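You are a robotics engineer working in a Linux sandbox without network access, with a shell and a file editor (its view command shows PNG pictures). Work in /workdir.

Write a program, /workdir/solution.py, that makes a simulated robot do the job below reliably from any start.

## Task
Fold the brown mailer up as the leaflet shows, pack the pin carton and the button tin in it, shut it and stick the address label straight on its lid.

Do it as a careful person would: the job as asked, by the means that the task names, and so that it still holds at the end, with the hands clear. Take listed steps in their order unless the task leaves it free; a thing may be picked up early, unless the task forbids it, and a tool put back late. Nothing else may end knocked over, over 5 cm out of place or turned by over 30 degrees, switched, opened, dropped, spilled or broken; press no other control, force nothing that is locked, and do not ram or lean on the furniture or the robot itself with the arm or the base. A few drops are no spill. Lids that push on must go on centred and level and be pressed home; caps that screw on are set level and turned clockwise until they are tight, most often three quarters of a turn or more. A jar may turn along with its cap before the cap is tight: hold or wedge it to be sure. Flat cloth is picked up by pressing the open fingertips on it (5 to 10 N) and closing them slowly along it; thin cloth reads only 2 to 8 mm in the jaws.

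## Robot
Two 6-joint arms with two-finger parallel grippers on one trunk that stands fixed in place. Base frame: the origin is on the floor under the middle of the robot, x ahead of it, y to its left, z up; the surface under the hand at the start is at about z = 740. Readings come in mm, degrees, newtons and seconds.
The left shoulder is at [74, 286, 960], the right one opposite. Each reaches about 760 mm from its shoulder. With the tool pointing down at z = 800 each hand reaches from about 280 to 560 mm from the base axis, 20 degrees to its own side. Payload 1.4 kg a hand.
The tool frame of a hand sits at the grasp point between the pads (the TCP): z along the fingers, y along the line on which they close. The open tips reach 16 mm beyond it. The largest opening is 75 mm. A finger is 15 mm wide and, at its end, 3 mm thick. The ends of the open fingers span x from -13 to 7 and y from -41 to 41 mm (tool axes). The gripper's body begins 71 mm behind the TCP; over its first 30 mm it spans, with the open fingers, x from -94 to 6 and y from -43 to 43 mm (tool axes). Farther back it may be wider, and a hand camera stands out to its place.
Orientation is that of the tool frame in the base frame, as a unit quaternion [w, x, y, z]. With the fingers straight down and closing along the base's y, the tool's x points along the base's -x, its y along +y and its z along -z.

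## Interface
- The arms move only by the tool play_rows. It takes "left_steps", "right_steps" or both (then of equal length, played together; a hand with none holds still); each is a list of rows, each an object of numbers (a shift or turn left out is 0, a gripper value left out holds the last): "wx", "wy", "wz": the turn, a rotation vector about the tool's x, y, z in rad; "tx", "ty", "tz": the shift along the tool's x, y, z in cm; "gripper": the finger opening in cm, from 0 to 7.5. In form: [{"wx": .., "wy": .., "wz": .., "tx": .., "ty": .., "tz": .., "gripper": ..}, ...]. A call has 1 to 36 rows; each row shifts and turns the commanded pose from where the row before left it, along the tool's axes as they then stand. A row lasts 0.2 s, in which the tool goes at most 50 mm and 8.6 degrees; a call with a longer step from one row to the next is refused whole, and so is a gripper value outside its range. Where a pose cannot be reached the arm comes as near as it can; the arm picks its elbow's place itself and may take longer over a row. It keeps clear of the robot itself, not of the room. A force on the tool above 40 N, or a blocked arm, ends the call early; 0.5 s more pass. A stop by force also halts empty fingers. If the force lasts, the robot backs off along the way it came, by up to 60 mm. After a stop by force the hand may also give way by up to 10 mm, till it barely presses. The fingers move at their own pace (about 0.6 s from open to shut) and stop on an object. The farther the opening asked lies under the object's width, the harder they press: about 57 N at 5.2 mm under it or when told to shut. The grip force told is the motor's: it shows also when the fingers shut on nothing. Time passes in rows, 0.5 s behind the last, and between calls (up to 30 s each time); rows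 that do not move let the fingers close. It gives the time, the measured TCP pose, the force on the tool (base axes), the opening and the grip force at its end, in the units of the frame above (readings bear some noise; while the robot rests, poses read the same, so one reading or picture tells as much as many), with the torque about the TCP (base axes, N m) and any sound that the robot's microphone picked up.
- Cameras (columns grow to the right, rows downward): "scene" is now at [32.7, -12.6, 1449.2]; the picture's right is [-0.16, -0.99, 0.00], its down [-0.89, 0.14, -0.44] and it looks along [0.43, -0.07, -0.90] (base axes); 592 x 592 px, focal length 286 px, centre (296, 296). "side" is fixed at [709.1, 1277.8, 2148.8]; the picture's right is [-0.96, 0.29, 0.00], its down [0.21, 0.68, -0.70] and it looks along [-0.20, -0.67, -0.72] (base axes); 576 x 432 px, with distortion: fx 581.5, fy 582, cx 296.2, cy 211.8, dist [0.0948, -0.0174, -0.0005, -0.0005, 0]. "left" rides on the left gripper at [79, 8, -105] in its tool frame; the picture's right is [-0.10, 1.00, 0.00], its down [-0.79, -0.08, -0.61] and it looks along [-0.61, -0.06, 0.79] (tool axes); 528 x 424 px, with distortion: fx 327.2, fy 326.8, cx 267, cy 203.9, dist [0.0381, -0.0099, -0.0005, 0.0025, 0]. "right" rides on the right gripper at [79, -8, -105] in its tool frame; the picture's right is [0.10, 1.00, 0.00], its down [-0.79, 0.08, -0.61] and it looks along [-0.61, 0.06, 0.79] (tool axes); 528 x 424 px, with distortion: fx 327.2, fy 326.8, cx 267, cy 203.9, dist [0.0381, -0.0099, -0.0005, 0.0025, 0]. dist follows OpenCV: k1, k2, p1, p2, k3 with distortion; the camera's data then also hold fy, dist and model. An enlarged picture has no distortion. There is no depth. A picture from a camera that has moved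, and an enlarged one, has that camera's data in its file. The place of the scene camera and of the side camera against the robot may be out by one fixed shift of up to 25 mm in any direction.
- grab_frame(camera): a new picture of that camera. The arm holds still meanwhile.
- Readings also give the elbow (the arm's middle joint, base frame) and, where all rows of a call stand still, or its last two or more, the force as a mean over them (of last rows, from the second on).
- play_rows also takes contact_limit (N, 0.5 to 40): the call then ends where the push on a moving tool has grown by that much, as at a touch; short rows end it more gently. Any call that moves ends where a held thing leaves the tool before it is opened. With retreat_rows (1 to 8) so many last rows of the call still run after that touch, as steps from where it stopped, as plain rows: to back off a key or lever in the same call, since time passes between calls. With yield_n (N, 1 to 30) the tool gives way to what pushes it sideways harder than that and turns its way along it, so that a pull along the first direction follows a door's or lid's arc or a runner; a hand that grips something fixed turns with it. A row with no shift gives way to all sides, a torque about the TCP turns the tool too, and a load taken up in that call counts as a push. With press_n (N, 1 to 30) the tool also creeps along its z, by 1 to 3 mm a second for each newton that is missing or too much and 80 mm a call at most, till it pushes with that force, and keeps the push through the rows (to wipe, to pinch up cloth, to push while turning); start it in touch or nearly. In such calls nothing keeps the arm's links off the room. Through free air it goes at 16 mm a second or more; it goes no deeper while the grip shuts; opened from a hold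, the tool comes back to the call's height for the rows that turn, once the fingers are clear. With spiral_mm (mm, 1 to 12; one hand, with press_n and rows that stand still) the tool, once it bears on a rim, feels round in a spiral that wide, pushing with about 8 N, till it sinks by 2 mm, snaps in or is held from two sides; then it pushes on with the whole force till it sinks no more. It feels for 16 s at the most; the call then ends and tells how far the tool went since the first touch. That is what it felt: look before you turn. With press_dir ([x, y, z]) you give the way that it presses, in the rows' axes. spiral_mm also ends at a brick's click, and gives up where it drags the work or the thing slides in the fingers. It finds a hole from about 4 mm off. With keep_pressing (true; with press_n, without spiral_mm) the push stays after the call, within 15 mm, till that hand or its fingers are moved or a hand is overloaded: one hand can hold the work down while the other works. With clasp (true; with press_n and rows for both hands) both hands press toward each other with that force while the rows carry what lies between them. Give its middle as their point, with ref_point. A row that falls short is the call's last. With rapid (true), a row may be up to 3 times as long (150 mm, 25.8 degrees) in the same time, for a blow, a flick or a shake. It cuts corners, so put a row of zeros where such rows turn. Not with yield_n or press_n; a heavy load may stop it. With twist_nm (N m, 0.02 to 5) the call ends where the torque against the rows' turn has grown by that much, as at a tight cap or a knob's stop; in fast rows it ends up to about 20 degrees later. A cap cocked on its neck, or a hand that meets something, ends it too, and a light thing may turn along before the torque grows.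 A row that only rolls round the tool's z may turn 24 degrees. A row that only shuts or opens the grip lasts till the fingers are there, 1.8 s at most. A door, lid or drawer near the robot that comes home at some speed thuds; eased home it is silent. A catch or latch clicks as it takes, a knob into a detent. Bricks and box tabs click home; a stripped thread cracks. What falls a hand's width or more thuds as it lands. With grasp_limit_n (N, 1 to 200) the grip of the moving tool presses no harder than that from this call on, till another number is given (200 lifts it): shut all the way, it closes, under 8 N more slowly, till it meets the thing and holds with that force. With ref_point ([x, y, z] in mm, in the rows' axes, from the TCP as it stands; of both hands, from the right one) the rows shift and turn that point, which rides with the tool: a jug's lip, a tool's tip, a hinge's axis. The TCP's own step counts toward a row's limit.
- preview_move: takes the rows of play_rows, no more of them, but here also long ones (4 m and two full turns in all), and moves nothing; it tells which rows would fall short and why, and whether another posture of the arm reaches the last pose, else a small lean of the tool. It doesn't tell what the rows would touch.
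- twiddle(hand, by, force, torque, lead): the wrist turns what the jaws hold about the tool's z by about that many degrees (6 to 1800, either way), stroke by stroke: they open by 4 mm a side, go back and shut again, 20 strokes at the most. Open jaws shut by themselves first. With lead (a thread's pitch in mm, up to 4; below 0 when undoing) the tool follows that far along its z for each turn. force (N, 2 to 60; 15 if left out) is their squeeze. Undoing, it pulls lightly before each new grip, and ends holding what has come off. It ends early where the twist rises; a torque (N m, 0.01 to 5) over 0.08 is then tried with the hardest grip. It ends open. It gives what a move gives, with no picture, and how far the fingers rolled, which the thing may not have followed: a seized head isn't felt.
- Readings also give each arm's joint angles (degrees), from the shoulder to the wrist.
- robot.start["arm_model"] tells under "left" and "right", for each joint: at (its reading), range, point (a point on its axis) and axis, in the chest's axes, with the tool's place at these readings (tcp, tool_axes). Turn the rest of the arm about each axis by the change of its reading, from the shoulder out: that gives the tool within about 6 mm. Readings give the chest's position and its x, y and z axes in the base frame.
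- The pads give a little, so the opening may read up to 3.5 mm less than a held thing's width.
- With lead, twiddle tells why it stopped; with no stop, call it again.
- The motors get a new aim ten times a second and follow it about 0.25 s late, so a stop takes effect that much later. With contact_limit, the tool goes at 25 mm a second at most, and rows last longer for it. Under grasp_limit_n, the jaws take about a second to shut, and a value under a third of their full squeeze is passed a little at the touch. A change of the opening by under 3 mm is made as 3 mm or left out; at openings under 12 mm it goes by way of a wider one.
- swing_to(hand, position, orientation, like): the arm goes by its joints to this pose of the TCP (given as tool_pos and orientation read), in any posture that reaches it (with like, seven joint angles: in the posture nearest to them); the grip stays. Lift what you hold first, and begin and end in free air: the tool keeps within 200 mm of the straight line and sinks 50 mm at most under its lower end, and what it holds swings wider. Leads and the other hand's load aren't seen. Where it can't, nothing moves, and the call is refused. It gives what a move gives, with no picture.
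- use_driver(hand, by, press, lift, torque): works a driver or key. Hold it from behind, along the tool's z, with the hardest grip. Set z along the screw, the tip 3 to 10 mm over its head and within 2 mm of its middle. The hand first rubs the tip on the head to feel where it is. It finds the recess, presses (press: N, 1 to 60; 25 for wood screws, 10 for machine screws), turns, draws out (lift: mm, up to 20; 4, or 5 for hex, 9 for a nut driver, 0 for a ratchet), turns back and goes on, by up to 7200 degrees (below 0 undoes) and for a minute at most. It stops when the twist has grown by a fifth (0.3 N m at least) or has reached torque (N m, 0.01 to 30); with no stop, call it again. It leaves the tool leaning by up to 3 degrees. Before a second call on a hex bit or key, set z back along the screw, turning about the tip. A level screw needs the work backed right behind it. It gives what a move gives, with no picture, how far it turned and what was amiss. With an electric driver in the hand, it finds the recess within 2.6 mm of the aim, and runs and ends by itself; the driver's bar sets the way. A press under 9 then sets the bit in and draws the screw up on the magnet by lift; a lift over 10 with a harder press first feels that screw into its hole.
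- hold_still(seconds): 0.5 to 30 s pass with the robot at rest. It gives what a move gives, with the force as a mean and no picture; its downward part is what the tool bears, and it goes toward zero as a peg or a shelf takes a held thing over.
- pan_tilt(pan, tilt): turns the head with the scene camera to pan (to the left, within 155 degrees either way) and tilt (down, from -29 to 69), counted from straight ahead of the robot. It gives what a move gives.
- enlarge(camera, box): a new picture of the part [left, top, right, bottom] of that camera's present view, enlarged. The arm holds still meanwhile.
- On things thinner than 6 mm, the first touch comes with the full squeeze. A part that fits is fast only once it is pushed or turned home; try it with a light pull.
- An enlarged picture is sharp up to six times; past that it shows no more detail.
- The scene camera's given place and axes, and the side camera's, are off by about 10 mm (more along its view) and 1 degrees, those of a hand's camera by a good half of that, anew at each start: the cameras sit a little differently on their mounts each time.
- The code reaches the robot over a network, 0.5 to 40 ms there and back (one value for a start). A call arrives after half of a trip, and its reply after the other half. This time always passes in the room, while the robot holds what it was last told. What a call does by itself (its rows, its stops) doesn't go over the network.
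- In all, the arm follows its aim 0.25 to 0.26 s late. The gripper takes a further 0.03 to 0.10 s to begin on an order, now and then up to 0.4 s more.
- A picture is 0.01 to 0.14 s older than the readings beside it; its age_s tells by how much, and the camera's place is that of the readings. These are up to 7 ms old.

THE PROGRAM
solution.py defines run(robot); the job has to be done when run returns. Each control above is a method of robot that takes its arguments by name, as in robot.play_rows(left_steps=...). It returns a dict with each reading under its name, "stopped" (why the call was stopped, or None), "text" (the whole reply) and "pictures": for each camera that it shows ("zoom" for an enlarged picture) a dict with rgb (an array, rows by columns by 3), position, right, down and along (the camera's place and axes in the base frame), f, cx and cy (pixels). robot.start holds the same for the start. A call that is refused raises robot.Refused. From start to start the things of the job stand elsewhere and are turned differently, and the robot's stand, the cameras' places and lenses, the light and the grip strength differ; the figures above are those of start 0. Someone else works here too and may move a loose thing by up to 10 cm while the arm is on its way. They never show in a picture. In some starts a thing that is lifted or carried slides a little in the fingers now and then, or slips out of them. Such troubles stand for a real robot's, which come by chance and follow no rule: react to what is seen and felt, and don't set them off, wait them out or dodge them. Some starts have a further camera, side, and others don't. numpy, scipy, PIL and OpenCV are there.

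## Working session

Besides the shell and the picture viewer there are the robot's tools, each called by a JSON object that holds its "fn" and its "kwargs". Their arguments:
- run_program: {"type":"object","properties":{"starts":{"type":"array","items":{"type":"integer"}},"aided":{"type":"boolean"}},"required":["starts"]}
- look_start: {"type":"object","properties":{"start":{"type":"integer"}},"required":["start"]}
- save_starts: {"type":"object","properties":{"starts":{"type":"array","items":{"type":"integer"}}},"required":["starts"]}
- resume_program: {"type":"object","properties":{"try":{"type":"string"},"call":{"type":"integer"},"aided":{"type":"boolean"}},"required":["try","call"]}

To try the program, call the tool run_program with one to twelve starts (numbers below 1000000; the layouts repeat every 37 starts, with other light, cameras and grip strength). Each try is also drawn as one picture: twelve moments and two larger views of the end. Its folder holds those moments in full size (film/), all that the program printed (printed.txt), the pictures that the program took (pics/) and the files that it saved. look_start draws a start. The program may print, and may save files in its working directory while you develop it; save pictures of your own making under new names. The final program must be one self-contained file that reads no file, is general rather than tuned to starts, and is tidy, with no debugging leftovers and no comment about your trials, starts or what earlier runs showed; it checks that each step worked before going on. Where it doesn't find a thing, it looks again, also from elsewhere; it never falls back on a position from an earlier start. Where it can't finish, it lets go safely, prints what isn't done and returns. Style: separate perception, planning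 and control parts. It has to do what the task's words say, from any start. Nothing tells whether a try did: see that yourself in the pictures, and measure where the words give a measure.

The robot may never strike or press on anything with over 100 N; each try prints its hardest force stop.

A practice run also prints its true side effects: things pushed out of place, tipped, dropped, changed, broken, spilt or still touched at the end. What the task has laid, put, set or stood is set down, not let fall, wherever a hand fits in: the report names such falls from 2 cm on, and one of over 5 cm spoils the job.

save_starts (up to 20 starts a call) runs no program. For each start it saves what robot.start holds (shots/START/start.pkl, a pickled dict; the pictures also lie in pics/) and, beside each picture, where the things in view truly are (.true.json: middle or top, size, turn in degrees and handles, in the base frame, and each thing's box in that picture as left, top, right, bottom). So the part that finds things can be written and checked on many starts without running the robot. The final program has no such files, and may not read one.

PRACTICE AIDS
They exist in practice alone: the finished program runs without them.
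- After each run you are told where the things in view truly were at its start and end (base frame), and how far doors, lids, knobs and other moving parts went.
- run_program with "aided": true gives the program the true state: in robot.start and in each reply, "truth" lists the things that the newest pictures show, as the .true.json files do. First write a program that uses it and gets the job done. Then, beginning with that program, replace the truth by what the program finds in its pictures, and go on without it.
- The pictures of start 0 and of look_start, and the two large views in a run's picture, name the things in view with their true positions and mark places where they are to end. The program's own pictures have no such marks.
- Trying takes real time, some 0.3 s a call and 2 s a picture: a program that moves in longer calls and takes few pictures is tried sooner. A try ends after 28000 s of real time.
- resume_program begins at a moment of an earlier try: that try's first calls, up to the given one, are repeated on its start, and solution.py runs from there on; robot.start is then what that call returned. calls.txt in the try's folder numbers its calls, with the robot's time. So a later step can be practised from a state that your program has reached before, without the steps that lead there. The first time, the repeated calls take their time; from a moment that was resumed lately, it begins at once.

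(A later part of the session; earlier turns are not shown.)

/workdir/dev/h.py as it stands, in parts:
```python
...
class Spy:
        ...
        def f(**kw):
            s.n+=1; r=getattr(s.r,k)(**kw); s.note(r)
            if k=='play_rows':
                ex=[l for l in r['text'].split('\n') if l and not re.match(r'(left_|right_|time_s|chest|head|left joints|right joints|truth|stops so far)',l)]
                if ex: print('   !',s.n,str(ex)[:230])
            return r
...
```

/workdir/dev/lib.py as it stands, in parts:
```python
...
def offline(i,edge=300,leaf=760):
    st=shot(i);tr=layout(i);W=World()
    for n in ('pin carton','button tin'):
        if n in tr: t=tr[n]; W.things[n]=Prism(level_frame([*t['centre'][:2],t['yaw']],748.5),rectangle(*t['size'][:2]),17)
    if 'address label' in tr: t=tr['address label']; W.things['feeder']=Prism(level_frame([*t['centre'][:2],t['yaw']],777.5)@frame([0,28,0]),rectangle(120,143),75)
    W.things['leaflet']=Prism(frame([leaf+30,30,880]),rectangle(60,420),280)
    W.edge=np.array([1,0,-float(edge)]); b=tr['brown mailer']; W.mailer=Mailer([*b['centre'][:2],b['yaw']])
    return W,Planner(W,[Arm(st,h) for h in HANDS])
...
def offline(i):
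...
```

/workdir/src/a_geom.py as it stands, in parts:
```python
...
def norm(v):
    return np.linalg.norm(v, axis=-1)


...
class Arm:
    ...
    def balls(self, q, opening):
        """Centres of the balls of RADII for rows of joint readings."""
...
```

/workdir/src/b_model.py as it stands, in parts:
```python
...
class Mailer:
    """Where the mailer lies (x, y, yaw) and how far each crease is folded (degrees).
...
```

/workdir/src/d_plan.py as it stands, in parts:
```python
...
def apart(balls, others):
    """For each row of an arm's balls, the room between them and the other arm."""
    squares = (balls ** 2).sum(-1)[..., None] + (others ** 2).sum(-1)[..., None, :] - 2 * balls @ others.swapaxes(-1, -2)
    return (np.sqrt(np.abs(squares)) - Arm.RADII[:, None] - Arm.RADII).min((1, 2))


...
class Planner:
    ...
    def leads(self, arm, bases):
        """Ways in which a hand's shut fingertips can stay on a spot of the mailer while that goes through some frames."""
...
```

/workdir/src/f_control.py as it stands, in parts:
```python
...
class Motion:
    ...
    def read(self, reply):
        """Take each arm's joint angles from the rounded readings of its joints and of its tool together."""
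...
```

```bash
cd /workdir && cat src/f_control.py src/g_job.py
```

```text
# =========================================================================== control: moving the arms

def eased(count):
    """Where, counted in rows of full pace, a move of so many rows is after each row if it starts and ends softly."""
    speeds = np.r_[0.2, 0.55, np.ones(max(0, count - 1)), 0.6, 0.28, 0.08]
    return np.cumsum(speeds) / speeds.sum() * count


class Motion:
    """Plays joint paths as rows, allowing for the joints' friction, and keeps the arms' state up to date."""

    DRAG = np.radians([0.05, 0.18, 0.15, 0.48, 0.52, 0.5])
    GIVE = np.radians([0.19, 0.2, 0.16, 5, 5, 6.4]) / 1000  # how far each joint yields to a torque of 1 N mm

    def __init__(self, robot):
        self.robot = robot
        self.arms = [Arm(robot.start, hand) for hand in HANDS]
        self.command = {hand: tool_frame(robot.start, hand) for hand in HANDS}
        self.asked = {arm.hand: arm.opening for arm in self.arms}
        self.lead = {hand: np.zeros(6) for hand in HANDS}
        self.reply = robot.start
        self.clicks = 0

    def read(self, reply):
        """Take each arm's joint angles from the rounded readings of its joints and of its tool together."""
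        self.reply = reply
        for arm in self.arms:
            rough, told = np.radians(reply[arm.hand + "_joint angles"])[JOINTS], tool_frame(reply, arm.hand)
            T, points, axes = linkage(rough, arm.side)
            J = np.vstack([np.cross(axes, T[:3, 3] - points).T / 80, axes.T, np.eye(6)])
            miss = np.r_[(told[:3, 3] - T[:3, 3]) / 80, rotvec(told[:3, :3] @ T[:3, :3].T), np.zeros(6)]
            q = rough + np.linalg.lstsq(J, miss, rcond=None)[0]
            arm.way = np.clip(arm.way + (q - arm.q) / np.radians(0.2), -1, 1)
            arm.q, arm.opening = q, reply[arm.hand + "_gripper_width"]

    def rebase(self, *arms):
        """After a stop the robot's commands lie where the tools are."""
        for arm in arms:
            self.command[arm.hand], self.lead[arm.hand] = tool_frame(self.reply, arm.hand), np.zeros(6)
            self.asked[arm.hand], arm.aim = None, arm.q.copy()

    def trim(self, arm, share):
        """Put a share of a free arm's miss down to the robot's command lying elsewhere than thought."""
        told, aimed = linkage(np.array([arm.q, arm.aim]), arm.side)[0]
        command, twist = self.command[arm.hand], rotvec(told @ inverse(aimed))
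        self.command[arm.hand] = frame(command[:3, 3] + share * (told - aimed)[:3, 3],
                                       rot(share * twist / 2) @ command[:3, :3])

    def row(self, arm, q, opening):
        hand, limit = arm.hand, np.radians(0.3)
        self.lead[hand] = np.clip(self.lead[hand] + 2 * (q - arm.aim), -self.DRAG, self.DRAG)
        goal = linkage(np.clip(q + self.lead[hand], LOW + limit, HIGH - limit), arm.side)[0]
        far, angle = gap(self.command[hand], goal)
        goal = blend(self.command[hand], goal, 1 / max(1, far / 49, angle / 8.4))
        step = inverse(self.command[hand]) @ goal
        self.command[hand], arm.aim = goal, np.array(q)
        row = dict(zip(("wx", "wy", "wz", "tx", "ty", "tz"), map(float, np.r_[rotvec(step), step[:3, 3] / 10])))
        if opening is not None and opening != self.asked[hand]:
            self.asked[hand] = opening
            row["gripper"] = float(np.clip(opening / 10, 0, 7.5))
        return row

    def play(self, tracks, carrying=False, **options):
        """Play for one or both arms a track of (joint readings, opening); False if the robot stopped early.

        Card that gives way between the fingers ends a call as a lost load does, so the tracks are then taken up again.
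        """
        done, count = 0, max(map(len, tracks.values()))
        while done < count:
            size = int(np.ceil((count - done) / np.ceil((count - done) / 36)))
            rows = {arm.hand + "_steps": [self.row(arm, *row) for row in track[done:done + size]] for arm, track in tracks.items()}
            self.read(self.robot.play_rows(**rows, **options))
            text = self.reply["text"]
            self.clicks += sum(line.count("click") for line in text.splitlines() if line.startswith("heard"))
            if self.reply["stopped"]:
                held = {arm: [(arm.aim, None)] * 2 for arm in self.arms if arm not in tracks}
                emptied = re.search(r"row (\d+).*held thing left", text)
                self.rebase(*self.arms)
                if carrying or not (emptied and held and self.play(held, carrying=True)):
                    return False
                size = int(emptied[1])
            elif "now the measured" in text or "out of reach" in text:
                self.rebase(*tracks)
                return False
            done += size
        return True

    def glide(self, arm, rows, openings, wait=0, **options):
        """Play rows of joint readings with a soft start and end; the fingers move by 4 mm or more at a time."""
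        opening = arm.opening if self.asked[arm.hand] is None else self.asked[arm.hand]
        table = np.vstack([np.r_[arm.aim, opening], np.c_[rows, np.broadcast_to(openings, len(rows))]])
        track, last = [], table[-1, -1]
        for *q, wanted in np.transpose([np.interp(eased(len(rows)), range(len(table)), column) for column in table.T]):
            if abs(wanted - opening) >= 4 or abs(wanted - last) < 0.01:
                opening = last if abs(wanted - last) < 4 else wanted
            track.append((q, opening))
        return self.play({arm: track + track[-1:] * round(wait / 0.2)}, **options)

    def settle(self, arm, within=0.9):
        """Correct the command of an arm that stands in free air until its tool is where it was sent."""
        for _ in range(3):
            far, angle = gap(arm.aimed, arm.pose)
            if far < within and angle < 0.8:
                return
            self.trim(arm, 0.9)
            self.lead[arm.hand] = np.clip(self.lead[arm.hand] + (arm.aim - arm.q) / 2, -self.DRAG, self.DRAG)
            self.play({arm: [(arm.aim, None)] * 2})

    def loaded(self, arm, step, base):
        """The pose to aim at for the tool to stay at a step's pose and to exert its force there."""
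        pose = base @ step.pose
        if step.force is None:
            return pose
        q = arm.reach(pose)[0]
        T, points, axes = linkage(q, arm.side)
        return arm.pose_at(q + self.GIVE * (np.cross(axes, apply(T, step.foot) - points) @ base[:3, :3] @ step.force))

    def follow(self, arm, steps, base):
        """Take a hand through steps that are given against base; False if the robot stopped early."""
        poses, openings = [arm.aimed], [arm.opening if self.asked[arm.hand] is None else self.asked[arm.hand]]
        for step, following in zip(steps, steps[1:] + [None]):
            if arm.reach(base @ step.pose)[1] < -3:
                raise Trouble(f"the {arm.hand} arm cannot reach")
            part = between(poses[-1], self.loaded(arm, step, base), step.pace, 6)
            poses += list(part)
            openings += list(np.linspace(openings[-1], step.opening, len(part) + 1)[1:])
            if following and following.squeeze == step.squeeze and not (step.wait or step.exact):
                continue
            if not self.glide(arm, arm.reach(np.array(poses[1:]))[0], openings[1:], step.wait, grasp_limit_n=step.squeeze):
                return False
            if step.exact:
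                self.settle(arm)
            poses, openings = poses[-1:], openings[-1:]
        return True

    def follow_together(self, courses, base):
        """Take both hands through their steps, keeping time with each other."""
        poses = {arm: [arm.aimed] for arm in courses}
        for steps in zip(*courses.values()):
            goals = {arm: self.loaded(arm, step, base) for arm, step in zip(courses, steps)}
            count = max(len(between(poses[arm][-1], goal, steps[0].pace, 6)) for arm, goal in goals.items())
            for arm, goal in goals.items():
                poses[arm] += list(blend(poses[arm][-1], goal, np.arange(1, count + 1) / count))
        return self.play({arm: [(q, None) for q in arm.reach(np.array(each))[0]] for arm, each in poses.items()})


# =========================================================================== control: taking pictures

class Eyes:
    """Takes views, and keeps what has been learnt about the cameras."""

    def __init__(self, robot, arms):
        self.robot, self.arms = robot, {arm.hand: arm for arm in arms}
        pictures = robot.start["pictures"]
        self.lenses = {name: (each["f"], [each["cx"], each["cy"]], each["rgb"].shape[1::-1]) for name, each in pictures.items()}
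        self.fixed = {name: camera_frame(each) for name, each in pictures.items() if name not in HANDS}
        self.balances = {}

    def view(self, camera, points=None):
        """What a camera sees, enlarged to some points if they are given."""
        arm, (f, middle, size) = self.arms.get(camera), self.lenses[camera]
        T, low, high = arm.camera_at(arm.q, arm.way) if arm else self.fixed[camera], np.zeros(2), np.array(size)
        if points is not None:
            local = apply(inverse(T), points)
            pixels = local[:, :2] / np.maximum(local[:, 2:], 1) * f + middle
            low = np.clip(pixels.min(0), 0, high - 60)
            high = np.clip(pixels.max(0), low + 60, high)
        picture = self.robot.enlarge(camera=camera, box=[int(each) for each in (*low, *high)])["pictures"]["zoom"]
        balls = [each.balls(each.q + each.strain(each.q), each.opening)[0] for each in self.arms.values()]
        view = View(picture, T, balls, self.balances.get(camera))
        self.balances[camera] = view.balance
        return view


# =========================================================================== control: the job

class Job:
    """Does the steps one after the other, and looks after each whether it has worked."""

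    def __init__(self, robot):
        self.motion = Motion(robot)
        self.arms = self.motion.arms
        self.eyes = Eyes(robot, self.arms)
        self.world = World()
        self.planner = Planner(self.world, self.arms)

    @property
    def mailer(self):
        return self.world.mailer

    def travel(self, arm, goal, opening):
        """Take an arm through free air to the joint readings goal."""
        for _ in range(3):
            if np.abs(goal - arm.aim).max() < 1e-3:
                return
            narrow = min(opening, arm.opening)
            rows = self.planner.path(arm, goal, narrow)
            if self.motion.glide(arm, np.vstack([rows, goal]), [narrow] * len(rows) + [opening]):
                return self.motion.trim(arm, 0.7)
            self.back_off(arm)
        raise Trouble(f"the {arm.hand} arm is blocked")

    def carry(self, arm, pose, load):
        """Take a hand and the points of its load to a pose; False if the robot stopped on the way."""
        rows = self.planner.path(arm, arm.reach(pose)[0], arm.opening, load)
        return self.motion.glide(arm, rows, 0, carrying=True)

    def park(self, arm):
        self.travel(arm, self.planner.parked(arm), 75)

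    def make_way(self, arm, poses):
        """Park the other arm if it stands where an arm is to go."""
        other = self.planner.other(arm)
        if apart(arm.balls(arm.reach(poses)[0], 75), other.standing).min() < 50:
            self.park(other)

    def watch(self, aside=0):
        """Put both hands where their cameras overlook the mailer."""
        goals = {arm: self.planner.vantage(arm, aside) for arm in self.arms}
        for arm in sorted(goals, key=lambda arm: -apart(arm.balls(goals[arm], 75), self.planner.other(arm).standing)[0]):
            self.make_way(arm, arm.pose_at(goals[arm]))
            self.travel(arm, goals[arm], 75)

    def find_blank(self):
        for camera in [*self.eyes.fixed, *HANDS]:
            view = self.eyes.view(camera, rectangle(700, 1000) + [450, 0, TABLE])
            mailer, share = locate([view], Mailer([410, 40, 0]), 270, 180)
            if share > 0.6:
                return mailer
        raise Trouble("the mailer is not to be seen")

    def sight_blank(self, camera, within):
        """A camera's frame against the flat mailer, with its covariance."""
        mailer = self.mailer
        view = self.eyes.view(camera, widened(mailer.corners, within) if camera in self.eyes.fixed else None)
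        view.T = mailer.base @ inverse(locate([view], mailer, within, 0)[0].base) @ view.T
        spread = camera_by_blank(view, mailer)
        return inverse(mailer.base) @ view.T, spread

    def calibrate(self):
        """Measure the errors of the arms and of the cameras, with the flat mailer as the target."""
        sightings = []
        for arm in self.arms:
            self.park(self.planner.other(arm))
            for count, q in enumerate(self.planner.round_trip(arm, apply(self.mailer.base, 50 * EY), 12)):
                self.travel(arm, q, 75)
                camera, spread = self.sight_blank(arm.hand, 90 if count < 4 else 45)
                if spread is not None:
                    sightings.append(Sighting(arm, arm.q, arm.way, camera, spread))
                    if count in (0, 3):
                        self.world.mailer = calibrate(self.arms, sightings, self.mailer)
        self.world.mailer = calibrate(self.arms, sightings, self.mailer)
        return sightings

    def back_off(self, arm):
        """Let go, and draw the fingers out the way they point."""
        opening = min(75, arm.opening + 16) if arm.opening > 1 else 0
        for _ in range(3):
            out = frame(15 * EZ) @ arm.aimed @ frame(-65 * EZ)
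            self.motion.play({arm: [(arm.aim, opening)] * 3}, grasp_limit_n=200)
            if self.motion.glide(arm, arm.reach(between(arm.aimed, out, 12, 6))[0], opening):
                return

    def work(self, arm, steps, base):
        """Follow steps, and back off if that fails."""
        done = self.motion.follow(arm, steps, base)
        if not done:
            self.back_off(arm)
        return done

    def begin(self, arm, stroke, base):
        first = stroke.work[0]
        self.travel(arm, arm.reach(base @ first.pose)[0], first.opening)
        return self.work(arm, stroke.work[1:], base)

    def perform(self, plan):
        """Do a stroke, with the other hand holding the mailer or out of the way; False if the robot stopped early."""
        base, (arm, stroke, helper, hold) = self.mailer.base, plan
        self.make_way(helper or arm, base @ (hold or stroke).poses)
        if hold:
            if not self.begin(helper, hold, base):
                return False
            self.world.mailer = hold.work[-1].shape or self.mailer
        done = self.begin(arm, stroke, base) and self.work(arm, stroke.leave, base)
        if done:
            self.world.mailer = stroke.leave[-1].shape or self.mailer
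        if hold:
            self.make_way(helper, base @ hold.poses)
            self.work(helper, hold.leave, base)
        self.world.mailer = self.mailer.but(heel=0)
        return done

    def slide(self, route):
        """Slide the mailer along a route, as far as the hands can go."""
        base, (strokes, place) = self.mailer.base, self.planner.drag(route)
        self.make_way(self.arms[0], base @ strokes[self.arms[0]].poses[:3])
        pressing = list(takewhile(lambda arm: self.begin(arm, strokes[arm], base), self.arms))
        done = len(pressing) == 2 and self.motion.follow_together({arm: strokes[arm].leave[:-2] for arm in pressing}, base)
        for arm in pressing:
            if done:
                self.work(arm, strokes[arm].leave[-2:], base)
                self.world.mailer = self.mailer.but(place)
            else:
                self.back_off(arm)
        self.look()

    def prepare(self, what, ways, **options):
        """A plan for one of the strokes that ways gives, the mailer being slid to where it can be made."""
        for _ in range(6):
            strokes, holds = ways()
            plan = self.planner.here(strokes, holds, **options)
            if plan:
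                return plan
            route = self.planner.route(strokes, holds, **options)
            if route is None:
                break
            self.slide(route)
        raise Trouble("there is no room on the table for " + what)

    def lay_out(self):
        """Turn the flat mailer so that its front is towards the robot."""
        for _ in range(6):
            route = self.planner.route(lifts(self.mailer, "front", [58]))
            if route is None or norm((route[-1] - route[0]) * [1, 1, 4]) < 50:
                return
            self.slide(route)

    def achieve(self, what, done, ways, tries=4):
        """Repeat the strokes that ways gives until done says so."""
        for _ in range(tries):
            if not done():
                self.perform(self.prepare(what, ways))
                self.look()
        if not done():
            raise Trouble(what + " did not work")

    def raise_walls(self):
        for name in ("front", "back"):
            self.achieve(f"lifting the {name} wall", lambda: self.mailer[name] > RAISED,
                         lambda: (lifts(self.mailer, name), None), 6)
        for name in ("back", "front"):
            tops = iter(range(153, 200, 2))
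            self.achieve(f"folding the {name} wall", lambda: self.mailer[name] > 83,
                         lambda: wall_pushes(self.mailer, name, next(tops)))

    def turn_ears(self):
        for name in ("back_earR", "front_earR", "back_earL", "front_earL"):
            self.achieve("turning an ear in", lambda: self.mailer[name] > 68,
                         lambda: with_holds(self.mailer, ear_pushes(self.mailer, name, 145)))

    def close_side(self, letter):
        def ways():
            if self.mailer["outer" + letter] < 32:
                return side_lifts(self.mailer, letter)
            if self.mailer["back"] < 84:
                return wall_pushes(self.mailer, "back", 94)
            return roll_overs(self.mailer, letter)
        self.achieve("closing a side", lambda: self.mailer.side_is_home(letter), ways, 8)

    def pack(self, name, x, squeeze):
        width, things = ITEMS[name][1], self.world.things
        for _ in range(8):
            self.look_for(name)
            if self.mailer.holds(things[name]):
                del things[name]
                return
            self.prepare("packing", lambda: (item_drops(self.mailer, item_grip(31), width, squeeze, x), None))
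            drops = item_drops(self.mailer, item_grip(31), width, squeeze, x)
            arms = [arm for arm in self.arms if self.planner.here(drops, spare=ITEMS, arms=[arm])]
            plan = self.planner.here(item_picks(self.mailer, things[name], squeeze), spare=[name], arms=arms)
            if plan:
                self.transfer(name, plan, x, squeeze)
            else:
                plan, shift = self.planner.fetch(name)
                self.perform(plan)
                things[name] = things[name].at(frame(shift) @ things[name].T)
        raise Trouble(f"packing the {name} did not work")

    def transfer(self, name, plan, x, squeeze):
        arm, width, base = plan.arm, ITEMS[name][1], self.mailer.base
        self.perform(plan)
        if abs(arm.opening - width) > 6:
            self.work(arm, [step._replace(opening=75) for step in plan.stroke.work[::-1]], base)
            return
        item = self.world.things.pop(name)
        grip = self.look_at_load(arm, name, inverse(item.T) @ base @ plan.stroke.work[-1].pose)
        drop = self.planner.here(item_drops(self.mailer, grip, width, squeeze, x), spare=ITEMS, arms=[arm]).stroke
        self.carry(arm, base @ drop.poses[0], apply(inverse(grip), item.outline - ITEM_HEIGHT / 2 * EZ))
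        self.work(arm, drop.steps[1:], base)
        self.world.things[name] = item.at(base @ drop.work[-1].pose @ inverse(grip))

    def fold_wing(self, letter):
        def ways():
            strokes = pinch_folds(self.mailer, name, [104]) if self.mailer[name] < 45 else wing_squeezes(self.mailer, letter)
            return strokes, wall_holds(self.mailer, self.mailer)
        name = "wing" + letter
        self.achieve("folding a wing", lambda: self.mailer[name] > 88, ways)

    def shut_lid(self):
        def ways():
            if self.mailer["lid"] > 63 and self.mailer["tuck"] > 85:
                return lid_presses(self.mailer), None
            if self.mailer["lid"] > 15:
                return tuck_ins(self.mailer)
            if self.mailer["tuck"] < 28:
                return tuck_folds(self.mailer)
            if self.mailer["tuck"] < 54:
                return top_pushes(self.mailer, "tuck", 116, 38)
            return top_pushes(self.mailer, "lid", 58, 84)
        self.achieve("shutting the lid", lambda: self.mailer["lid"] > 87, ways, 8)

    def stick_label(self):
        def picks(arm):
            plans = {grip: self.planner.here(label_picks(self.mailer, label, grip), spare=["feeder"], arms=[arm]) for grip in LABEL_GRIPS}
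            return {grip: plan for grip, plan in plans.items() if plan}

        def ways():
            lays.update({lay: grip for grip in grips for lay in label_lays(self.mailer, grip)})
            return label_dabs(self.mailer, [(0, 22)]), list(lays)
        label, lays = self.look_for_label(), {}
        arm = max(self.arms, key=lambda arm: len(picks(arm)))
        grips, presser = picks(arm), self.planner.other(arm)
        if not grips:
            raise Trouble("the label is out of reach")
        _, press, _, lay = self.prepare("sticking the label on", ways, arms=[presser])
        self.perform(picks(arm)[lays[lay]])
        base = self.mailer.base
        self.make_way(arm, base @ lay.poses)
        self.carry(arm, base @ lay.poses[0], TIP + [[-30, 0, LABEL_FREE], [30, 0, LABEL_FREE]])
        self.work(arm, lay.work[1:], base)
        self.begin(presser, press, base)
        self.work(arm, lay.leave, base)
        self.work(presser, press.leave, base)
        self.perform(self.planner.here(label_dabs(self.mailer, list(product((-18, 18), (34, 17, 0, -17, -35))))))
```

```bash
cd /workdir && cat dev/h.py dev/lib.py dev/off.py dev/ed.py exp/t8.py
```

```text
# ---- dev harness
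import pickle,time,re,base64,zlib,io
np.set_printoptions(suppress=True,linewidth=200,precision=1,legacy="1.25")
CAL={1:([0.07,-0.01,0.36,3.23,0.05,-3.15,-0.43,0.37,0.23,6.5,1.9,3.8,26.9,-3.3,-2.],[0.01,-0.08,0.41,-1.35,-0.31,3.97,0.36,-0.06,0.21,-3.8,6.7,-0.1,9.3,-6.3,-0.1]),
9:([-0.15,0.01,-0.08,-1.3,-0.35,-0.18,0.01,0.24,0.24,-1.8,-2.9,-1.9,8.,-1.4,-0.5],[-0.79,-0.17,0.67,-0.85,-2.54,0.03,-0.2,-0.32,-0.17,-3.2,0.5,8.5,13.6,-4.9,-0.6]),
28:([0.46,0.14,-0.11,-2.08,-0.43,1.72,0.28,-0.09,-0.14,0.1,-2.5,1.3,7.5,4.9,0.8],[-0.04,-0.21,0.01,1.6,0.8,-2.35,-0.62,0.2,-0.08,5.2,-1.,-1.2,19.,2.5,-3.8])}
HOME={1: [483.0, -1.0], 9: [393.0, 115.0], 28: [403.0, -1.0]}
NM={'front wall':'front','back wall':'back','lid':'lid','tuck flap':'tuck'}
for a,b in (('left','L'),('right','R')):
    NM.update({a+' outer wall':'outer'+b,a+' wall top':'top'+b,a+' inner wall':'inner'+b,a+' back ear':'back_ear'+b,a+' front ear':'front_ear'+b,a+' lid wing':'wing'+b})
def sh(f): return ' '.join(f"{k.replace('front_ear','fe').replace('back_ear','be').replace('outer','o').replace('inner','i').replace('top','t').replace('wing','w')}={v:.0f}" for k,v in f.items() if abs(v)>1.5)
class Spy:
    def __init__(s,r): s.r=r; s.start=r.start; s.n=0; s.tr={}; s.ang={}; s.note(r.start); s.ims=[]; s.cams={}; s.t=0
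    def note(s,r):
        s.seen={}; s.t=r.get('time_s',getattr(s,'t',0))
        for t in r.get('truth',[]):
            s.tr[t['name']]=t
            if t['name'][13:] in NM: s.seen[NM[t['name'][13:]]]=t['now']
        s.ang.update(s.seen)
    def __getattr__(s,k):
        def f(**kw):
            s.n+=1; r=getattr(s.r,k)(**kw); s.note(r)
            if k=='play_rows':
                ex=[l for l in r['text'].split('\n') if l and not re.match(r'(left_|right_|time_s|chest|head|left joints|right joints|truth|stops so far)',l)]
                if ex: print('   !',s.n,str(ex)[:230])
            return r
        return f
    def mailer(s):
        b=s.tr['brown mailer']; return Mailer([*b['centre'][:2],b['yaw']],**s.ang)
    def pic(s,tag,cams=('scene','side'),c=None,rad=200):
        c=apply(s.mailer().base,[0,20,50]) if c is None else c
        for cam in cams:
            if cam in HANDS: im=s.grab_frame(camera=cam)['pictures'][cam]['rgb']
            else:
                if cam not in s.cams:
                    try: s.cams[cam]=s.grab_frame(camera=cam)['pictures'][cam]
                    except Exception: s.cams[cam]=None
                p=s.cams[cam]
                if p is None: continue
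                d=c-p['position'];z=d@p['along'];u=d@p['right']/z*p['f']+p['cx'];v=d@p['down']/z*p['f']+p['cy'];w=rad/z*p['f']
                im=s.enlarge(camera=cam,box=[int(u-w),int(v-w*.75),int(u+w),int(v+w*.75)])['pictures']['zoom']['rgb']
            im=cv2.cvtColor(im,cv2.COLOR_RGB2BGR);h=im.shape[0];k=min(h,int(im.shape[1]*.75));im=cv2.resize(im[(h-k)//2:(h+k)//2],(400,300),interpolation=cv2.INTER_AREA)
            cv2.putText(im,tag,(3,14),0,.5,(0,255,255),1);s.ims.append(im)
    def done(s):
        if s.ims:
            n=min(4,len(s.ims))
            ims=s.ims+[0*s.ims[0]]*(-len(s.ims)%n);cv2.imwrite('m.png',np.vstack([np.hstack(ims[i:i+n]) for i in range(0,len(ims),n)]))
class P_(pickle.Pickler):
    def persistent_id(s,o):
        if isinstance(o,Spy): return 'spy'
        if isinstance(o,type) and globals().get(o.__name__) is o and o.__module__==__name__: return o.__name__
class U_(pickle.Unpickler):
    def persistent_load(s,k): return s.spy if k=='spy' else globals()[k]
SUM=[]; QLOG=[]
def say(*a): print(*a); SUM.append(' '.join(map(str,a)))
STATE=None; VERBOSE=False; PICS=None
def stepwise(mo,spy):
    f=Motion.follow
    def follow(self,arm,steps,base,**kw):
        if not VERBOSE or len(steps)>30: return f(self,arm,steps,base,**kw)
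        for st in steps:
            old=dict(spy.ang); ok=f(self,arm,[st],base,**kw); r=self.reply; m=spy.mailer(); iB=inverse(m.base)
            print(f"    {spy.n} {arm.hand[0]} tip={apply(iB@arm.pose,TIP).round()} e={(iB[:3,:3]@(apply(arm.pose,TIP)-apply(arm.aimed,TIP))).round()} F={(iB[:3,:3]@r[arm.hand+'_ft_force']).round()} w={arm.opening:.0f}/{r[arm.hand+'_finger_force']:.0f} B={apply(inverse(base),m.base[:3,3])[:2].round()},{wrap(m.place[2]-bearing(base[:3,0])):.0f},{spy.tr['brown mailer']['tilt']}",sh({k:v for k,v in spy.seen.items() if abs(v-old.get(k,0))>1}))
            if PICS and len(steps)>3: spy.pic(str(spy.n),PICS,rad=150)
            if not ok: return False
        return True
    Motion.follow=follow
VLOG=[]; VTAG=['']
_vi=View.__init__
def _vinit(s,picture,T,balls=(),balance=None):
    VLOG.append(dict(tag=VTAG[0],png=cv2.imencode('.png',picture['rgb'])[1],p={k:v for k,v in picture.items() if k!='rgb'},T=T,balls=balls,balance=balance)); _vi(s,picture,T,balls,balance)
View.__init__=_vinit
def dump(name,**kw):
    pickle.dump(dict(views=list(VLOG),**kw),open(name+'.pkl','wb')); VLOG.clear()
class DevJob(Job):
    def save(s,tag=''):
        b=io.BytesIO(); r=s.motion.reply; s.motion.reply={k:v for k,v in r.items() if k!='pictures'}
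        P_(b).dump((s.__dict__,s.spy.n,s.spy.tr,s.spy.ang)); open(f'ck{s.spy.n}.txt','w').write('STATE='+repr(base64.b64encode(zlib.compress(b.getvalue())))+'\n')
    def perform(s,plan,*a,**k):
        T=plan.stroke.poses[0]; print(f"  do {plan.arm.hand} z={T[:3,2].round(1)} at={T[:3,3].round()} n={len(plan.stroke.steps)}",'hold '+str(plan.hold.poses[2][:3,3].round()) if plan.hold else '',f'cpu={time.process_time():.0f}')
        return Job.perform(s,plan,*a,**k)
class TruthJob(DevJob):
    def setup(s,start=None):
        if start is None: start=min(HOME,key=lambda k:norm(np.array(HOME[k])-s.spy.tr['brown mailer']['centre'][:2]))
        for a,c in zip(s.arms,CAL[start]):
            a.offsets=np.radians(c[:6]); a.mount_error=np.r_[np.radians(c[6:9]),c[9:12]]; a.shift=np.array(c[12:]); a.LEAN=small_frame(np.radians([-.12,-.8,-.12,0,0,0]))
        tr=s.spy.tr; W=s.world
        for n in ('pin carton','button tin'):
            t=tr[n]; W.things[n]=Prism(level_frame([*t['centre'][:2],t['yaw']],748.5),rectangle(*t['size'][:2]),17)
        t=tr['address label']; W.things['feeder']=Prism(level_frame([*t['centre'][:2],t['yaw']],777.5)@frame([0,28,0]),rectangle(120,143),75)
        W.things['leaflet']=Prism(frame([790,30,880]),rectangle(60,420),280)
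        W.edge=np.array([1,0,-320.]); W.mailer=s.spy.mailer()
    def look(s):
        s.spy.hold_still(seconds=0.5)
        s.world.mailer=s.spy.mailer(); say(f"#{s.spy.n} t={s.spy.t:.0f}",s.mailer.place,sh(s.mailer.folds),'TILT' if s.spy.tr['brown mailer']['tilt']>3 else ''); s.save()
        if s.spy.tr['brown mailer']['tilt']>8: raise Trouble('tilted')
    def look_for(s,n):
        s.look(); t=s.spy.tr[n]; s.world.things[n]=Prism(level_frame([*t['centre'][:2],t['yaw']],t['centre'][2]),rectangle(*t['size'][:2]),17)
        T=inverse(s.mailer.base)@s.world.things[n].T; say('  ',n,t['centre'],t['yaw'],t['tilt'],'in mailer',T[:3,3],round(bearing(T[:3,0])))
    def look_for_label(s):
        t=s.spy.tr['address label']; return level_frame([*t['centre'][:2],t['yaw']],815)
    def look_at_load(s,arm,n,grip):
        print('  grip',arm.opening,s.motion.reply[arm.hand+'_finger_force']); return grip
def run(robot):
    spy=Spy(robot); job=JOB(spy); job.spy=spy; t0=time.time(); stepwise(job.motion,spy)
    if STATE:
        u=U_(io.BytesIO(zlib.decompress(base64.b64decode(STATE)))); u.spy=spy
        d,spy.n,tr,ang=u.load(); job.__dict__.update(d); spy.tr={**tr,**spy.tr}; spy.ang={**ang,**spy.ang}
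    try: main(job,spy)
    except Exception:
        import traceback; print(traceback.format_exc()[-400:] if 'Trouble' not in traceback.format_exc()[-100:] else traceback.format_exc()[-80:])
    spy.done(); print('real',round(time.time()-t0),'cpu',round(time.process_time()))
def once(j,ways):
    n=[0]; p=j.perform
    def done():
        return n[0]>0
    def perform(plan):
        p(plan)
        if plan.stroke in S[0]: n[0]+=1
    S=[None]
    def w():
        s,h=ways(); S[0]=s; return s,h
    j.perform=perform; sv=j.save
    def save():
        del j.perform,j.save; sv(); j.perform=perform; j.save=save
    j.save=save
    try: j.achieve('x',done,w)
    finally: del j.perform,j.save
import sys,pickle,re,glob,json,time
for _f in sorted(glob.glob('/workdir/src/*.py')): exec(compile(open(_f).read(),_f,'exec'))
np.set_printoptions(suppress=True,linewidth=200,precision=1,legacy="1.25")
def layout(i):
    o={}
    for f in glob.glob(f'/workdir/shots/{i}/pics/*.true.json'):
        d=json.load(open(f)); d=d if isinstance(d,list) else d.get('things',d)
        for t in d: o[t['name']]=t
    return o
def shot(i): return pickle.load(open(f'/workdir/shots/{i}/start.pkl','rb'))
def offline(i,edge=300,leaf=760):
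    st=shot(i);tr=layout(i);W=World()
    for n in ('pin carton','button tin'):
        if n in tr: t=tr[n]; W.things[n]=Prism(level_frame([*t['centre'][:2],t['yaw']],748.5),rectangle(*t['size'][:2]),17)
    if 'address label' in tr: t=tr['address label']; W.things['feeder']=Prism(level_frame([*t['centre'][:2],t['yaw']],777.5)@frame([0,28,0]),rectangle(120,143),75)
    W.things['leaflet']=Prism(frame([leaf+30,30,880]),rectangle(60,420),280)
    W.edge=np.array([1,0,-float(edge)]); b=tr['brown mailer']; W.mailer=Mailer([*b['centre'][:2],b['yaw']])
    return W,Planner(W,[Arm(st,h) for h in HANDS])
def settle_plan(W,P,ways,say=True):
    for k in range(8):
        t=time.time();s,h=ways(W.mailer);p=P.here(s,h)
        if p:
            if say: print(' ok',p.arm.hand,p.stroke.poses[0][:3,2],p.stroke.poses[0][:3,3],W.mailer.place,'hold' if p.hold else '',p.hold.poses[2][:3,3] if p.hold else '',round(time.time()-t,1))
            return p
        p,pl=P.shift(s,h)
        if say: print('   drag',p.arm.hand,pl,'lift' if (pl==W.mailer.place).all() else 'press' if p.stroke.work[-1].force is not None else 'grip',round(time.time()-t,1))
        W.mailer=(p.stroke.leave[-1].shape or W.mailer).but(pl)
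    raise Trouble('drags')
def selfcheck(st,m):
    out=[]
    for s,p in zip(st.steps,Arm.hand_balls(st.poses,st.openings)):
        R=Arm.RADII[:len(p)]; sh=s.shape or m
        d=np.array([(so.distance(p)-R)+np.where((np.arange(len(p))<34)&(n in st.touches or sh.lies_flat(n)),999,0) for n,so in zip(PANELS,sh.solids)]); a,b=np.unravel_index(d.argmin(),d.shape)
        out.append(f"{d.min():.0f}:{list(PANELS)[a]}/{b}")
    return ' '.join(out)
def reachmap(P,S,arm=1,rs=range(300,640,40),step=15):
    a=P.arms[arm]; print('yaw-bearing ',' '.join(f'{y:4d}' for y in range(-180,180,step)))
    for r in rs:
        b=-30*a.side; pl=np.array([[a.shoulder[0]+r*cosd(b),a.shoulder[1]+r*sind(b),y+b] for y in range(-180,180,step)])
        sl=np.max([P.slack(a,st,level_frame(pl,741.4)) for st in S],0); print(f'{r:11d} ',' '.join(f'{s:4.0f}' if s>2.5 else '   .' for s in sl))
def load_ck(run,n):
    import io,zlib,base64
    class U(pickle.Unpickler):
        def persistent_load(s,k): return globals().get(k)
    g={}; exec(open(f'/workdir/runs/{run}/ck{n}.txt').read(),g)
    return U(io.BytesIO(zlib.decompress(base64.b64decode(g['STATE'])))).load()[0]
def placemap(P,S,H=None,xs=(380,440,500,560),ys=(-80,0,80),step=20,margin=0):
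    th=P.world.things; P.world.things={}; e=P.world.edge; P.world.edge=np.array([1,0,-320.])
    print('     yaw ',' '.join(f'{y:4d}' for y in range(-180,180,step)))
    for x in xs:
        for y in ys:
            out=[]
            for yaw in range(-180,180,step):
                p=P.choose(S,H,level_frame([[x,y,yaw]],741.4),margin)[1]
                out.append('   '+(p.arm.hand[0] if p else '.'))
            print(f'{x:4d} {y:4d}',' '.join(out))
    P.world.things=th; P.world.edge=e
def chk(P,S,H=None): p=P.here(S,H); print(len(S),H and len(H),P.here(S) is not None,p and (p.arm.hand,p.stroke.poses[2][:3,2]),p and p.hold and p.hold.poses[2][:3,2:].T.ravel()); return p
def pairs(P,S,H):
    b=P.world.mailer.base
    def fit(X): return [(a,s,P.try_stroke(a,s,b,0)) for a in P.arms for s in X if P.slack(a,s,b[None])[0]>2.5 and P.try_stroke(a,s,b,0) is not None]
    out=[]
    for (a,s,B),(h,t,O) in product(fit(S),fit(H)):
        if a is not h:
            D=norm(B[:,:,None]-O[len(t.work)-1])-Arm.RADII[:,None]-Arm.RADII
            out.append((D.min().round(),np.unravel_index(D.argmin(),D.shape),a.hand,s.poses[2][:3,2],t.poses[2][:3,2:].T.ravel()))
    for o in sorted(out,key=lambda o:-o[0])[:4]: print(o)
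def pm(P,S,H=None,xs=(400,440,480),ys=(-60,0,60),tag=''):
    W=P.world; print(tag,len(S),H and len(H)); th,e=W.things,W.edge; W.things={}; W.edge=np.array([1,0,-320.])
    for x in xs:
        print(x,' | '.join(''.join((lambda p:(p.arm.hand[0] if p else '.'))(P.choose(S,H,level_frame([[x,y,yaw]],741.4),4)[1]).translate(str.maketrans('lr.','LR_') if yaw==-90 else {}) for yaw in range(-170,0,10)) for y in ys))
    W.things,W.edge=th,e
def load_views(path):
    d=pickle.load(open(path if path[0]=='/' else f'/workdir/runs/{path}.pkl','rb')); V=[]
    for e in d['views']:
        v=View({**e['p'],'rgb':cv2.imdecode(e['png'],1)},e['T'],e['balls'],e['balance']); v.tag=e['tag']; V.append(v)
    return V,d
def draw(v,m=None,w=None,text='',polys=()):
    im=np.clip(v.colours*1.2,0,255).astype('u1')[...,::-1].copy(); im[v.free==0,0]=160; k=(w or im.shape[1])/im.shape[1]; im=cv2.resize(im,None,fx=k,fy=k,interpolation=cv2.INTER_AREA if k<1 else cv2.INTER_CUBIC)
    if m is not None:
        E=visible_edges(v,panel_frames(m))
        for p_,b in zip(E.pixels,E.bare): cv2.circle(im,tuple((((p_+.5)*k-.5)*8).astype(int)),6,(0,0,255) if b else (255,255,0),-1,cv2.LINE_AA,3)
    for P in polys: cv2.polylines(im,[(((v.project(P)+.5)*k-.5)*8).astype('i4')],True,(0,255,255),1,cv2.LINE_AA,3)
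    cv2.putText(im,text or getattr(v,'tag',''),(3,14),0,.5,(0,255,255),1); return im
def sheet(ims,cols,out='/tmp/m.png'):
    H=max(i.shape[0] for i in ims); W=max(i.shape[1] for i in ims); M=np.zeros((-(-len(ims)//cols)*H,cols*W,3),'u1')
    for k,i in enumerate(ims): M[k//cols*H:,k%cols*W:][:i.shape[0],:i.shape[1]]=i
    cv2.imwrite(out,M)
def offline(i):
    st=shot(i);tr=layout(i);W=World(); A=[Arm(st,h) for h in HANDS]; V=[]; b=tr['brown mailer']; W.mailer=m=Mailer([*b['centre'][:2],b['yaw']])
    for c,p in st['pictures'].items():
        if c in HANDS: continue
        v=View(p,camera_frame(p),[a.balls(a.q,75)[0] for a in A])
        for a in A: v.cover(np.linspace(*linkage(a.q,a.side)[1][1:3],5),np.full(5,75.)); v.cover(a.balls(a.q,75)[0,52:],np.full(5,70.))
        m2,sh=locate([v],m,60,0); v.T=m.base@inverse(m2.base)@v.T; V.append(v)
    W.edge=find_table_edge(V[:1]); W.things['leaflet']=find_leaflet(V)
    for n in ('pin carton','button tin'):
        if n in tr: t=tr[n]; W.things[n]=Prism(level_frame([*t['centre'][:2],t['yaw']],748.5),rectangle(*t['size'][:2]),17)
    if 'address label' in tr: t=tr['address label']; W.label=level_frame([*t['centre'][:2],t['yaw']],815); W.things['feeder']=Prism(W.label@frame([0,28,-37.5]),rectangle(120,143),75)
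    return W,Planner(W,A)
def topview(W,ms=(),text=''):
    im=np.zeros((200,300,3),'u1'); f=lambda P:(np.c_[(675-P[:,1])/4.5,(930-P[:,0])/4.5]*8).astype('i4')
    im[:int((930+W.edge[2])/4.5)]=(40,70,40)
    for n,s in W.things.items():
        if s: cv2.fillPoly(im,[f(apply(s.T,s.outline-(110*EZ if n=='leaflet' else 0)))],(200,200,200),8,3)
    for m,c in zip(ms,[(60,120,190),(0,255,255),(255,255,0),(255,0,255)]*9):
        for s in m.solids: cv2.polylines(im,[f(apply(m.base@s.T,s.outline))],True,c,1,8,3)
    cv2.putText(im,text,(3,14),0,.5,(0,255,255),1); return im
exec(open('/workdir/dev/lib.py').read())
class Fake:
    def __init__(s,st): s.start=st
class FM(Motion):
    rows=0
    def play(s,tracks,carrying=False,**o):
        for a,t in tracks.items():
            a.aim=np.array(t[-1][0]); a.q=a.aim.copy()
            if t[-1][1] is not None: a.opening=s.asked[a.hand]=t[-1][1]
            if o.get('grasp_limit_n') in (6,12) and a.opening==0: a.opening=51
        s.rows+=len(t)+3; return True
class Off(Job):
    def __init__(s,i):
        Job.__init__(s,Fake(shot(i))); s.motion.__class__=FM; s.world,_=offline(i); s.planner=Planner(s.world,s.arms); s.out=[]; s.ms=[]
    def look(s): s.watch()
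    def look_for(s,n): s.watch()
    def look_for_label(s): return s.world.label
    def look_at_load(s,a,n,g): return g
    def slide(s,r):
        Job.slide(s,r); p=s.mailer.place; s.out.append(f'({p[0]:.0f},{p[1]:.0f},{wrap(p[2]):.0f})')
    def perform(s,plan):
        r=Job.perform(s,plan); s.out.append(plan.arm.hand[0]); m=s.mailer
        if plan.hold and 'front' in plan.hold.touches: s.world.mailer=m.but(front=min(m['front'],90))
        return r
def go(i):
    j=Off(i); t=time.process_time()
    try:
        for n,f in (('',j.lay_out),('W',j.raise_walls),('E',j.turn_ears),('S',lambda:[j.close_side(c) for c in 'RL']),('P',lambda:[j.pack('button tin',34,12),j.pack('pin carton',-32,6)]),
                ('Wi',lambda:[j.fold_wing(c) for c in 'RL']),('T',j.shut_lid),('L',j.stick_label)):
            j.out.append(' '+n+':'); f()
    except Exception as e:
        j.out.append(' FAIL '+repr(e)); pickle.dump((j.mailer.place,j.mailer.folds),open(f'/tmp/fail{i}.pkl','wb'))
        if not isinstance(e,Trouble): import traceback; traceback.print_exc()
    print(i,''.join(j.out),f'sim {j.motion.rows*.2:.0f} cpu {time.process_time()-t:.0f}',flush=True)
if __name__=='__main__':
    from multiprocessing import Pool
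    Pool(2).map(go,[int(a) for a in sys.argv[1:]] or range(37),1)
def edit(p,*pairs):
    import glob
    p=p if '/' in p else glob.glob('/workdir/src/'+p+'*')[0]
    s=open(p).read()
    for x in pairs:
        if len(x)==2:
            assert x[0] in s,(p,x[0]); s=s.replace(*x)
        else:
            a=s.index(x[0]); b=s.index(x[1],a) if x[1] else len(s); s=s[:a]+x[2]+s[b:]
    open(p,'w').write(s)
JOB=TruthJob
def main(j,spy):
    if not STATE: j.setup()
    j.look()
    j.raise_walls(); j.turn_ears()
    j.close_side('R'); j.close_side('L')
    if 'button tin' in j.world.things: j.pack('button tin',34,12)
    if 'pin carton' in j.world.things: j.pack('pin carton',-32,6)
    j.fold_wing('R'); j.fold_wing('L'); spy.pic('w')
    j.shut_lid(); spy.pic('s')
    j.stick_label(); spy.pic('l'); t=spy.tr['address label']; print(apply(inverse(spy.mailer().base),t['centre']),t)
    spy.hold_still(seconds=30); j.look()
```

```bash
cd /workdir && export OMP_NUM_THREADS=1 && ls /tmp/fail*.pkl; cat > /tmp/a.py <<'E'
exec(open('/workdir/dev/lib.py').read())
for i in (1,2,13):
    W,P=offline(i); pl,f=pickle.load(open(f'/tmp/fail{i}.pkl','rb')); W.mailer=m=Mailer(pl,**f)
    print(i,pl,{k:round(v) for k,v in f.items() if abs(v)>1},W.edge)
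    bases=np.array([m.base,m.base])
    for a in P.arms:
        L=P.leads(a,bases); print(a.hand,len(L),sorted(set(tuple(l.spot) for l in L)))
    L=[P.leads(a,bases) for a in P.arms]
    print(sorted([(round(apart(a.balls[:1],b.balls[:1])[0]),round(norm(a.spot-b.spot))) for a in L[0] for b in L[1]])[::-1][:8])
E
python3 /tmp/a.py
```

```text
/tmp/fail1.pkl
/tmp/fail13.pkl
/tmp/fail2.pkl
/tmp/fail8.pkl
1 [390.  40. -90.] {'front': 90, 'back': 88, 'outerR': 90, 'topR': 90, 'innerR': 90, 'back_earR': 69, 'front_earR': 69, 'wingR': 92, 'outerL': 90, 'topL': 90, 'innerL': 90, 'back_earL': 69, 'front_earL': 69, 'wingL': 92} [   1.    0. -242.]
left 1 [(89.5, -18.0, 60.0)]
right 2 [(-89.5, -18.0, 60.0), (89.5, -18.0, 60.0)]
[(-39, 0), (-66, 179)]
2 [550.   0. 280.] {'front': 90, 'back': 88, 'outerR': 47, 'innerR': 4, 'back_earR': 69, 'front_earR': 69, 'outerL': 8, 'back_earL': 69, 'front_earL': 69} [   1.    0. -305.]
left 3 [(-62.0, 0.0, 1.0), (62.0, 0.0, 1.0)]
right 2 [(-62.0, 0.0, 1.0), (62.0, 0.0, 1.0)]
[(-8, 124), (-50, 124), (-63, 0), (-64, 0), (-76, 124), (-81, 0)]
13 [ 305.  -40. -100.] {'front': 88, 'back': 88, 'back_earR': 69, 'front_earR': 69, 'back_earL': 69, 'front_earL': 69} [   1.    0. -182.]
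left 5 [(-182.0, 0.0, 1.0), (-62.0, 0.0, 1.0), (62.0, 0.0, 1.0)]
right 3 [(-182.0, 0.0, 1.0), (182.0, 0.0, 1.0)]
[(275, 364), (273, 364), (261, 364), (151, 244), (29, 120), (-34, 120), (-37, 120), (-51, 244)]
```

```bash
cd /workdir && export OMP_NUM_THREADS=1 && grep -n "def handles" -A32 old/src_c8/e_strokes.py | head -60; grep -n "def shift" -B2 -A45 old/src_c8/d_plan.py | sed -n 1,70p
```

```text
88:def handles(mailer, names=EDGES):
89-    """Ways to take the mailer by a wall that is off the table."""
90-    strokes = side_grips(mailer)
91-    for name in names:
92-        if mailer[name] > RAISED and mailer.lies_flat(PANELS[name][0]):
93-            strokes += pinch_folds(mailer, name, {max(mailer[name], 60), 90}, wait=0)
94-    return strokes
95-
96-
97-def lifts(mailer, name, tops=(58, 50, 42, 34)):
98-    """Ways to raise a low flap: one fingertip stands at its crease, the other takes its edge, and the hand rolls."""
99-    C, now = mailer.crease(name), max(mailer[name], 0)
100-    if name == "back":
101-        tops = [min(68, 74 - now)]  # with a low back wall the lid's weight would tip the mailer
102-    strokes = []
103-    for (x, length), heading, pitch, top in product(EDGES[name], (0, 180), (0, 10, 18), tops):
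104-        span, inner = length * cosd(now) + 2, -cosd(heading) / 2
105-        if name == "back" and x * inner > 0:
106-            x += np.sign(x) * 0.6 * now  # a finger widens upward, and must not meet the lid
107-
108-        def at(roll, z, opening, y=-3):
109-            R = turn(EX, roll) @ attitude(heading, pitch)
110-            return C @ tool_at(np.array([x, y, z]), R, lowest_corner(pitch, inner * opening))
111-
112-        def rolled(roll, press, squeeze, wait=0, share=1):
113-            return Step(at(roll, 1.4, span), span - 12, 6, wait, squeeze, -press * C[:3, :3] @ [0, 0.1, 1],
114-                        lowest_corner(pitch, inner * span * share), shape=mailer.but(**{name: now + roll + 3}))
115-        wide, loose, kept = span + 9, min(75, span + 16), mailer.but(**{name: sprung_back(now + top + 4)})
116-        work = [Step(at(-2.8, 60, wide, -6), wide), Step(at(-2.8, 6, wide, -6), wide, 20, exact=True),
117-                Step(at(-2.8, 1, wide, -6), wide, 3), rolled(-2.8, 26, 14, 0, 0.7)._replace(opening=wide),
118-                rolled(-2.8, 26, 14, 0.6, 0.7), rolled(min(top - 5, 28), 26, 14), rolled((top + min(top, 28)) / 2, 22, 8),
119-                rolled(top, 28 - top / 5, 8, 7)]
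120-        rest = max(0, kept[name] - now - 3)
289-        return Plan(arm, Stroke(work, leave), None, None), route[count - 1]
290-
291:    def shift(self, strokes, holds):
292-        """A plan that takes the mailer towards where one of the strokes can be done, and the place it leads to.
293-
294-        Pressing fingertips can slide the mailer but not turn it; for that it is taken by a flap, lifted if need be.
295-        """
296-        mailer = self.world.mailer
297-        route = self.route(strokes, holds, turning=True)
298-        if route is None:
299-            return None
300-        grips = handles(mailer)
301-        drag = self.drag(route, grips)
302-        if drag:
303-            return drag
304-        for name in EDGES:
305-            if mailer[name] <= RAISED:
306-                more = handles(mailer.but(**{name: RAISED + 2}), [name])
307-                plan = self.drag(route, more) and self.here(lifts(mailer, name))
308-                if plan:
309-                    return plan, mailer.place
310-                grips += more
311-        return self.drag(self.route(grips), presses(mailer))
312-
313-    def fetch(self, name):
314-        """A plan that slides an item to where it is easier to pick up, and the shift that it makes."""
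315-        world, item = self.world, self.world.things[name]
316-        rim = apply(item.T, np.vstack([item.outline, along_outline(item.outline, 20)[0]]))
317-
318-        def room(shift):
319-            points = rim + shift
320-            rooms = [solid.distance(points).min() for each, solid in world.things.items() if each != name]
321-            rooms += [solid.distance(apply(inverse(world.mailer.base), points)).min() for solid in world.mailer.solids]
322-            return min(rooms + [world.on_table(points.mean(0)) - 10])
323-
324-        def cost(shift):
325-            far = norm((item.T[:3, 3] + shift - self.arms[0].shoulder)[:2])
326-            return abs(far - 390) + 0.3 * norm(shift) + 2 * max(0, 50 - room(shift))
327-
328-        shifts = [length * turn(EZ, angle)[:, 0] for length in (40, 80, 120, 160) for angle in range(0, 360, 20)]
329-        for shift in sorted(shifts, key=cost):
330-            if all(room(shift * share) > min(12, room(0 * shift) - 1) for share in np.linspace(0.1, 1, 10)):
331-                plan = self.here(item_slides(world.mailer, item, shift), spare=[name])
332-                if plan:
333-                    return plan, shift
334-        raise Trouble(f"the {name} is out of reach")
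```

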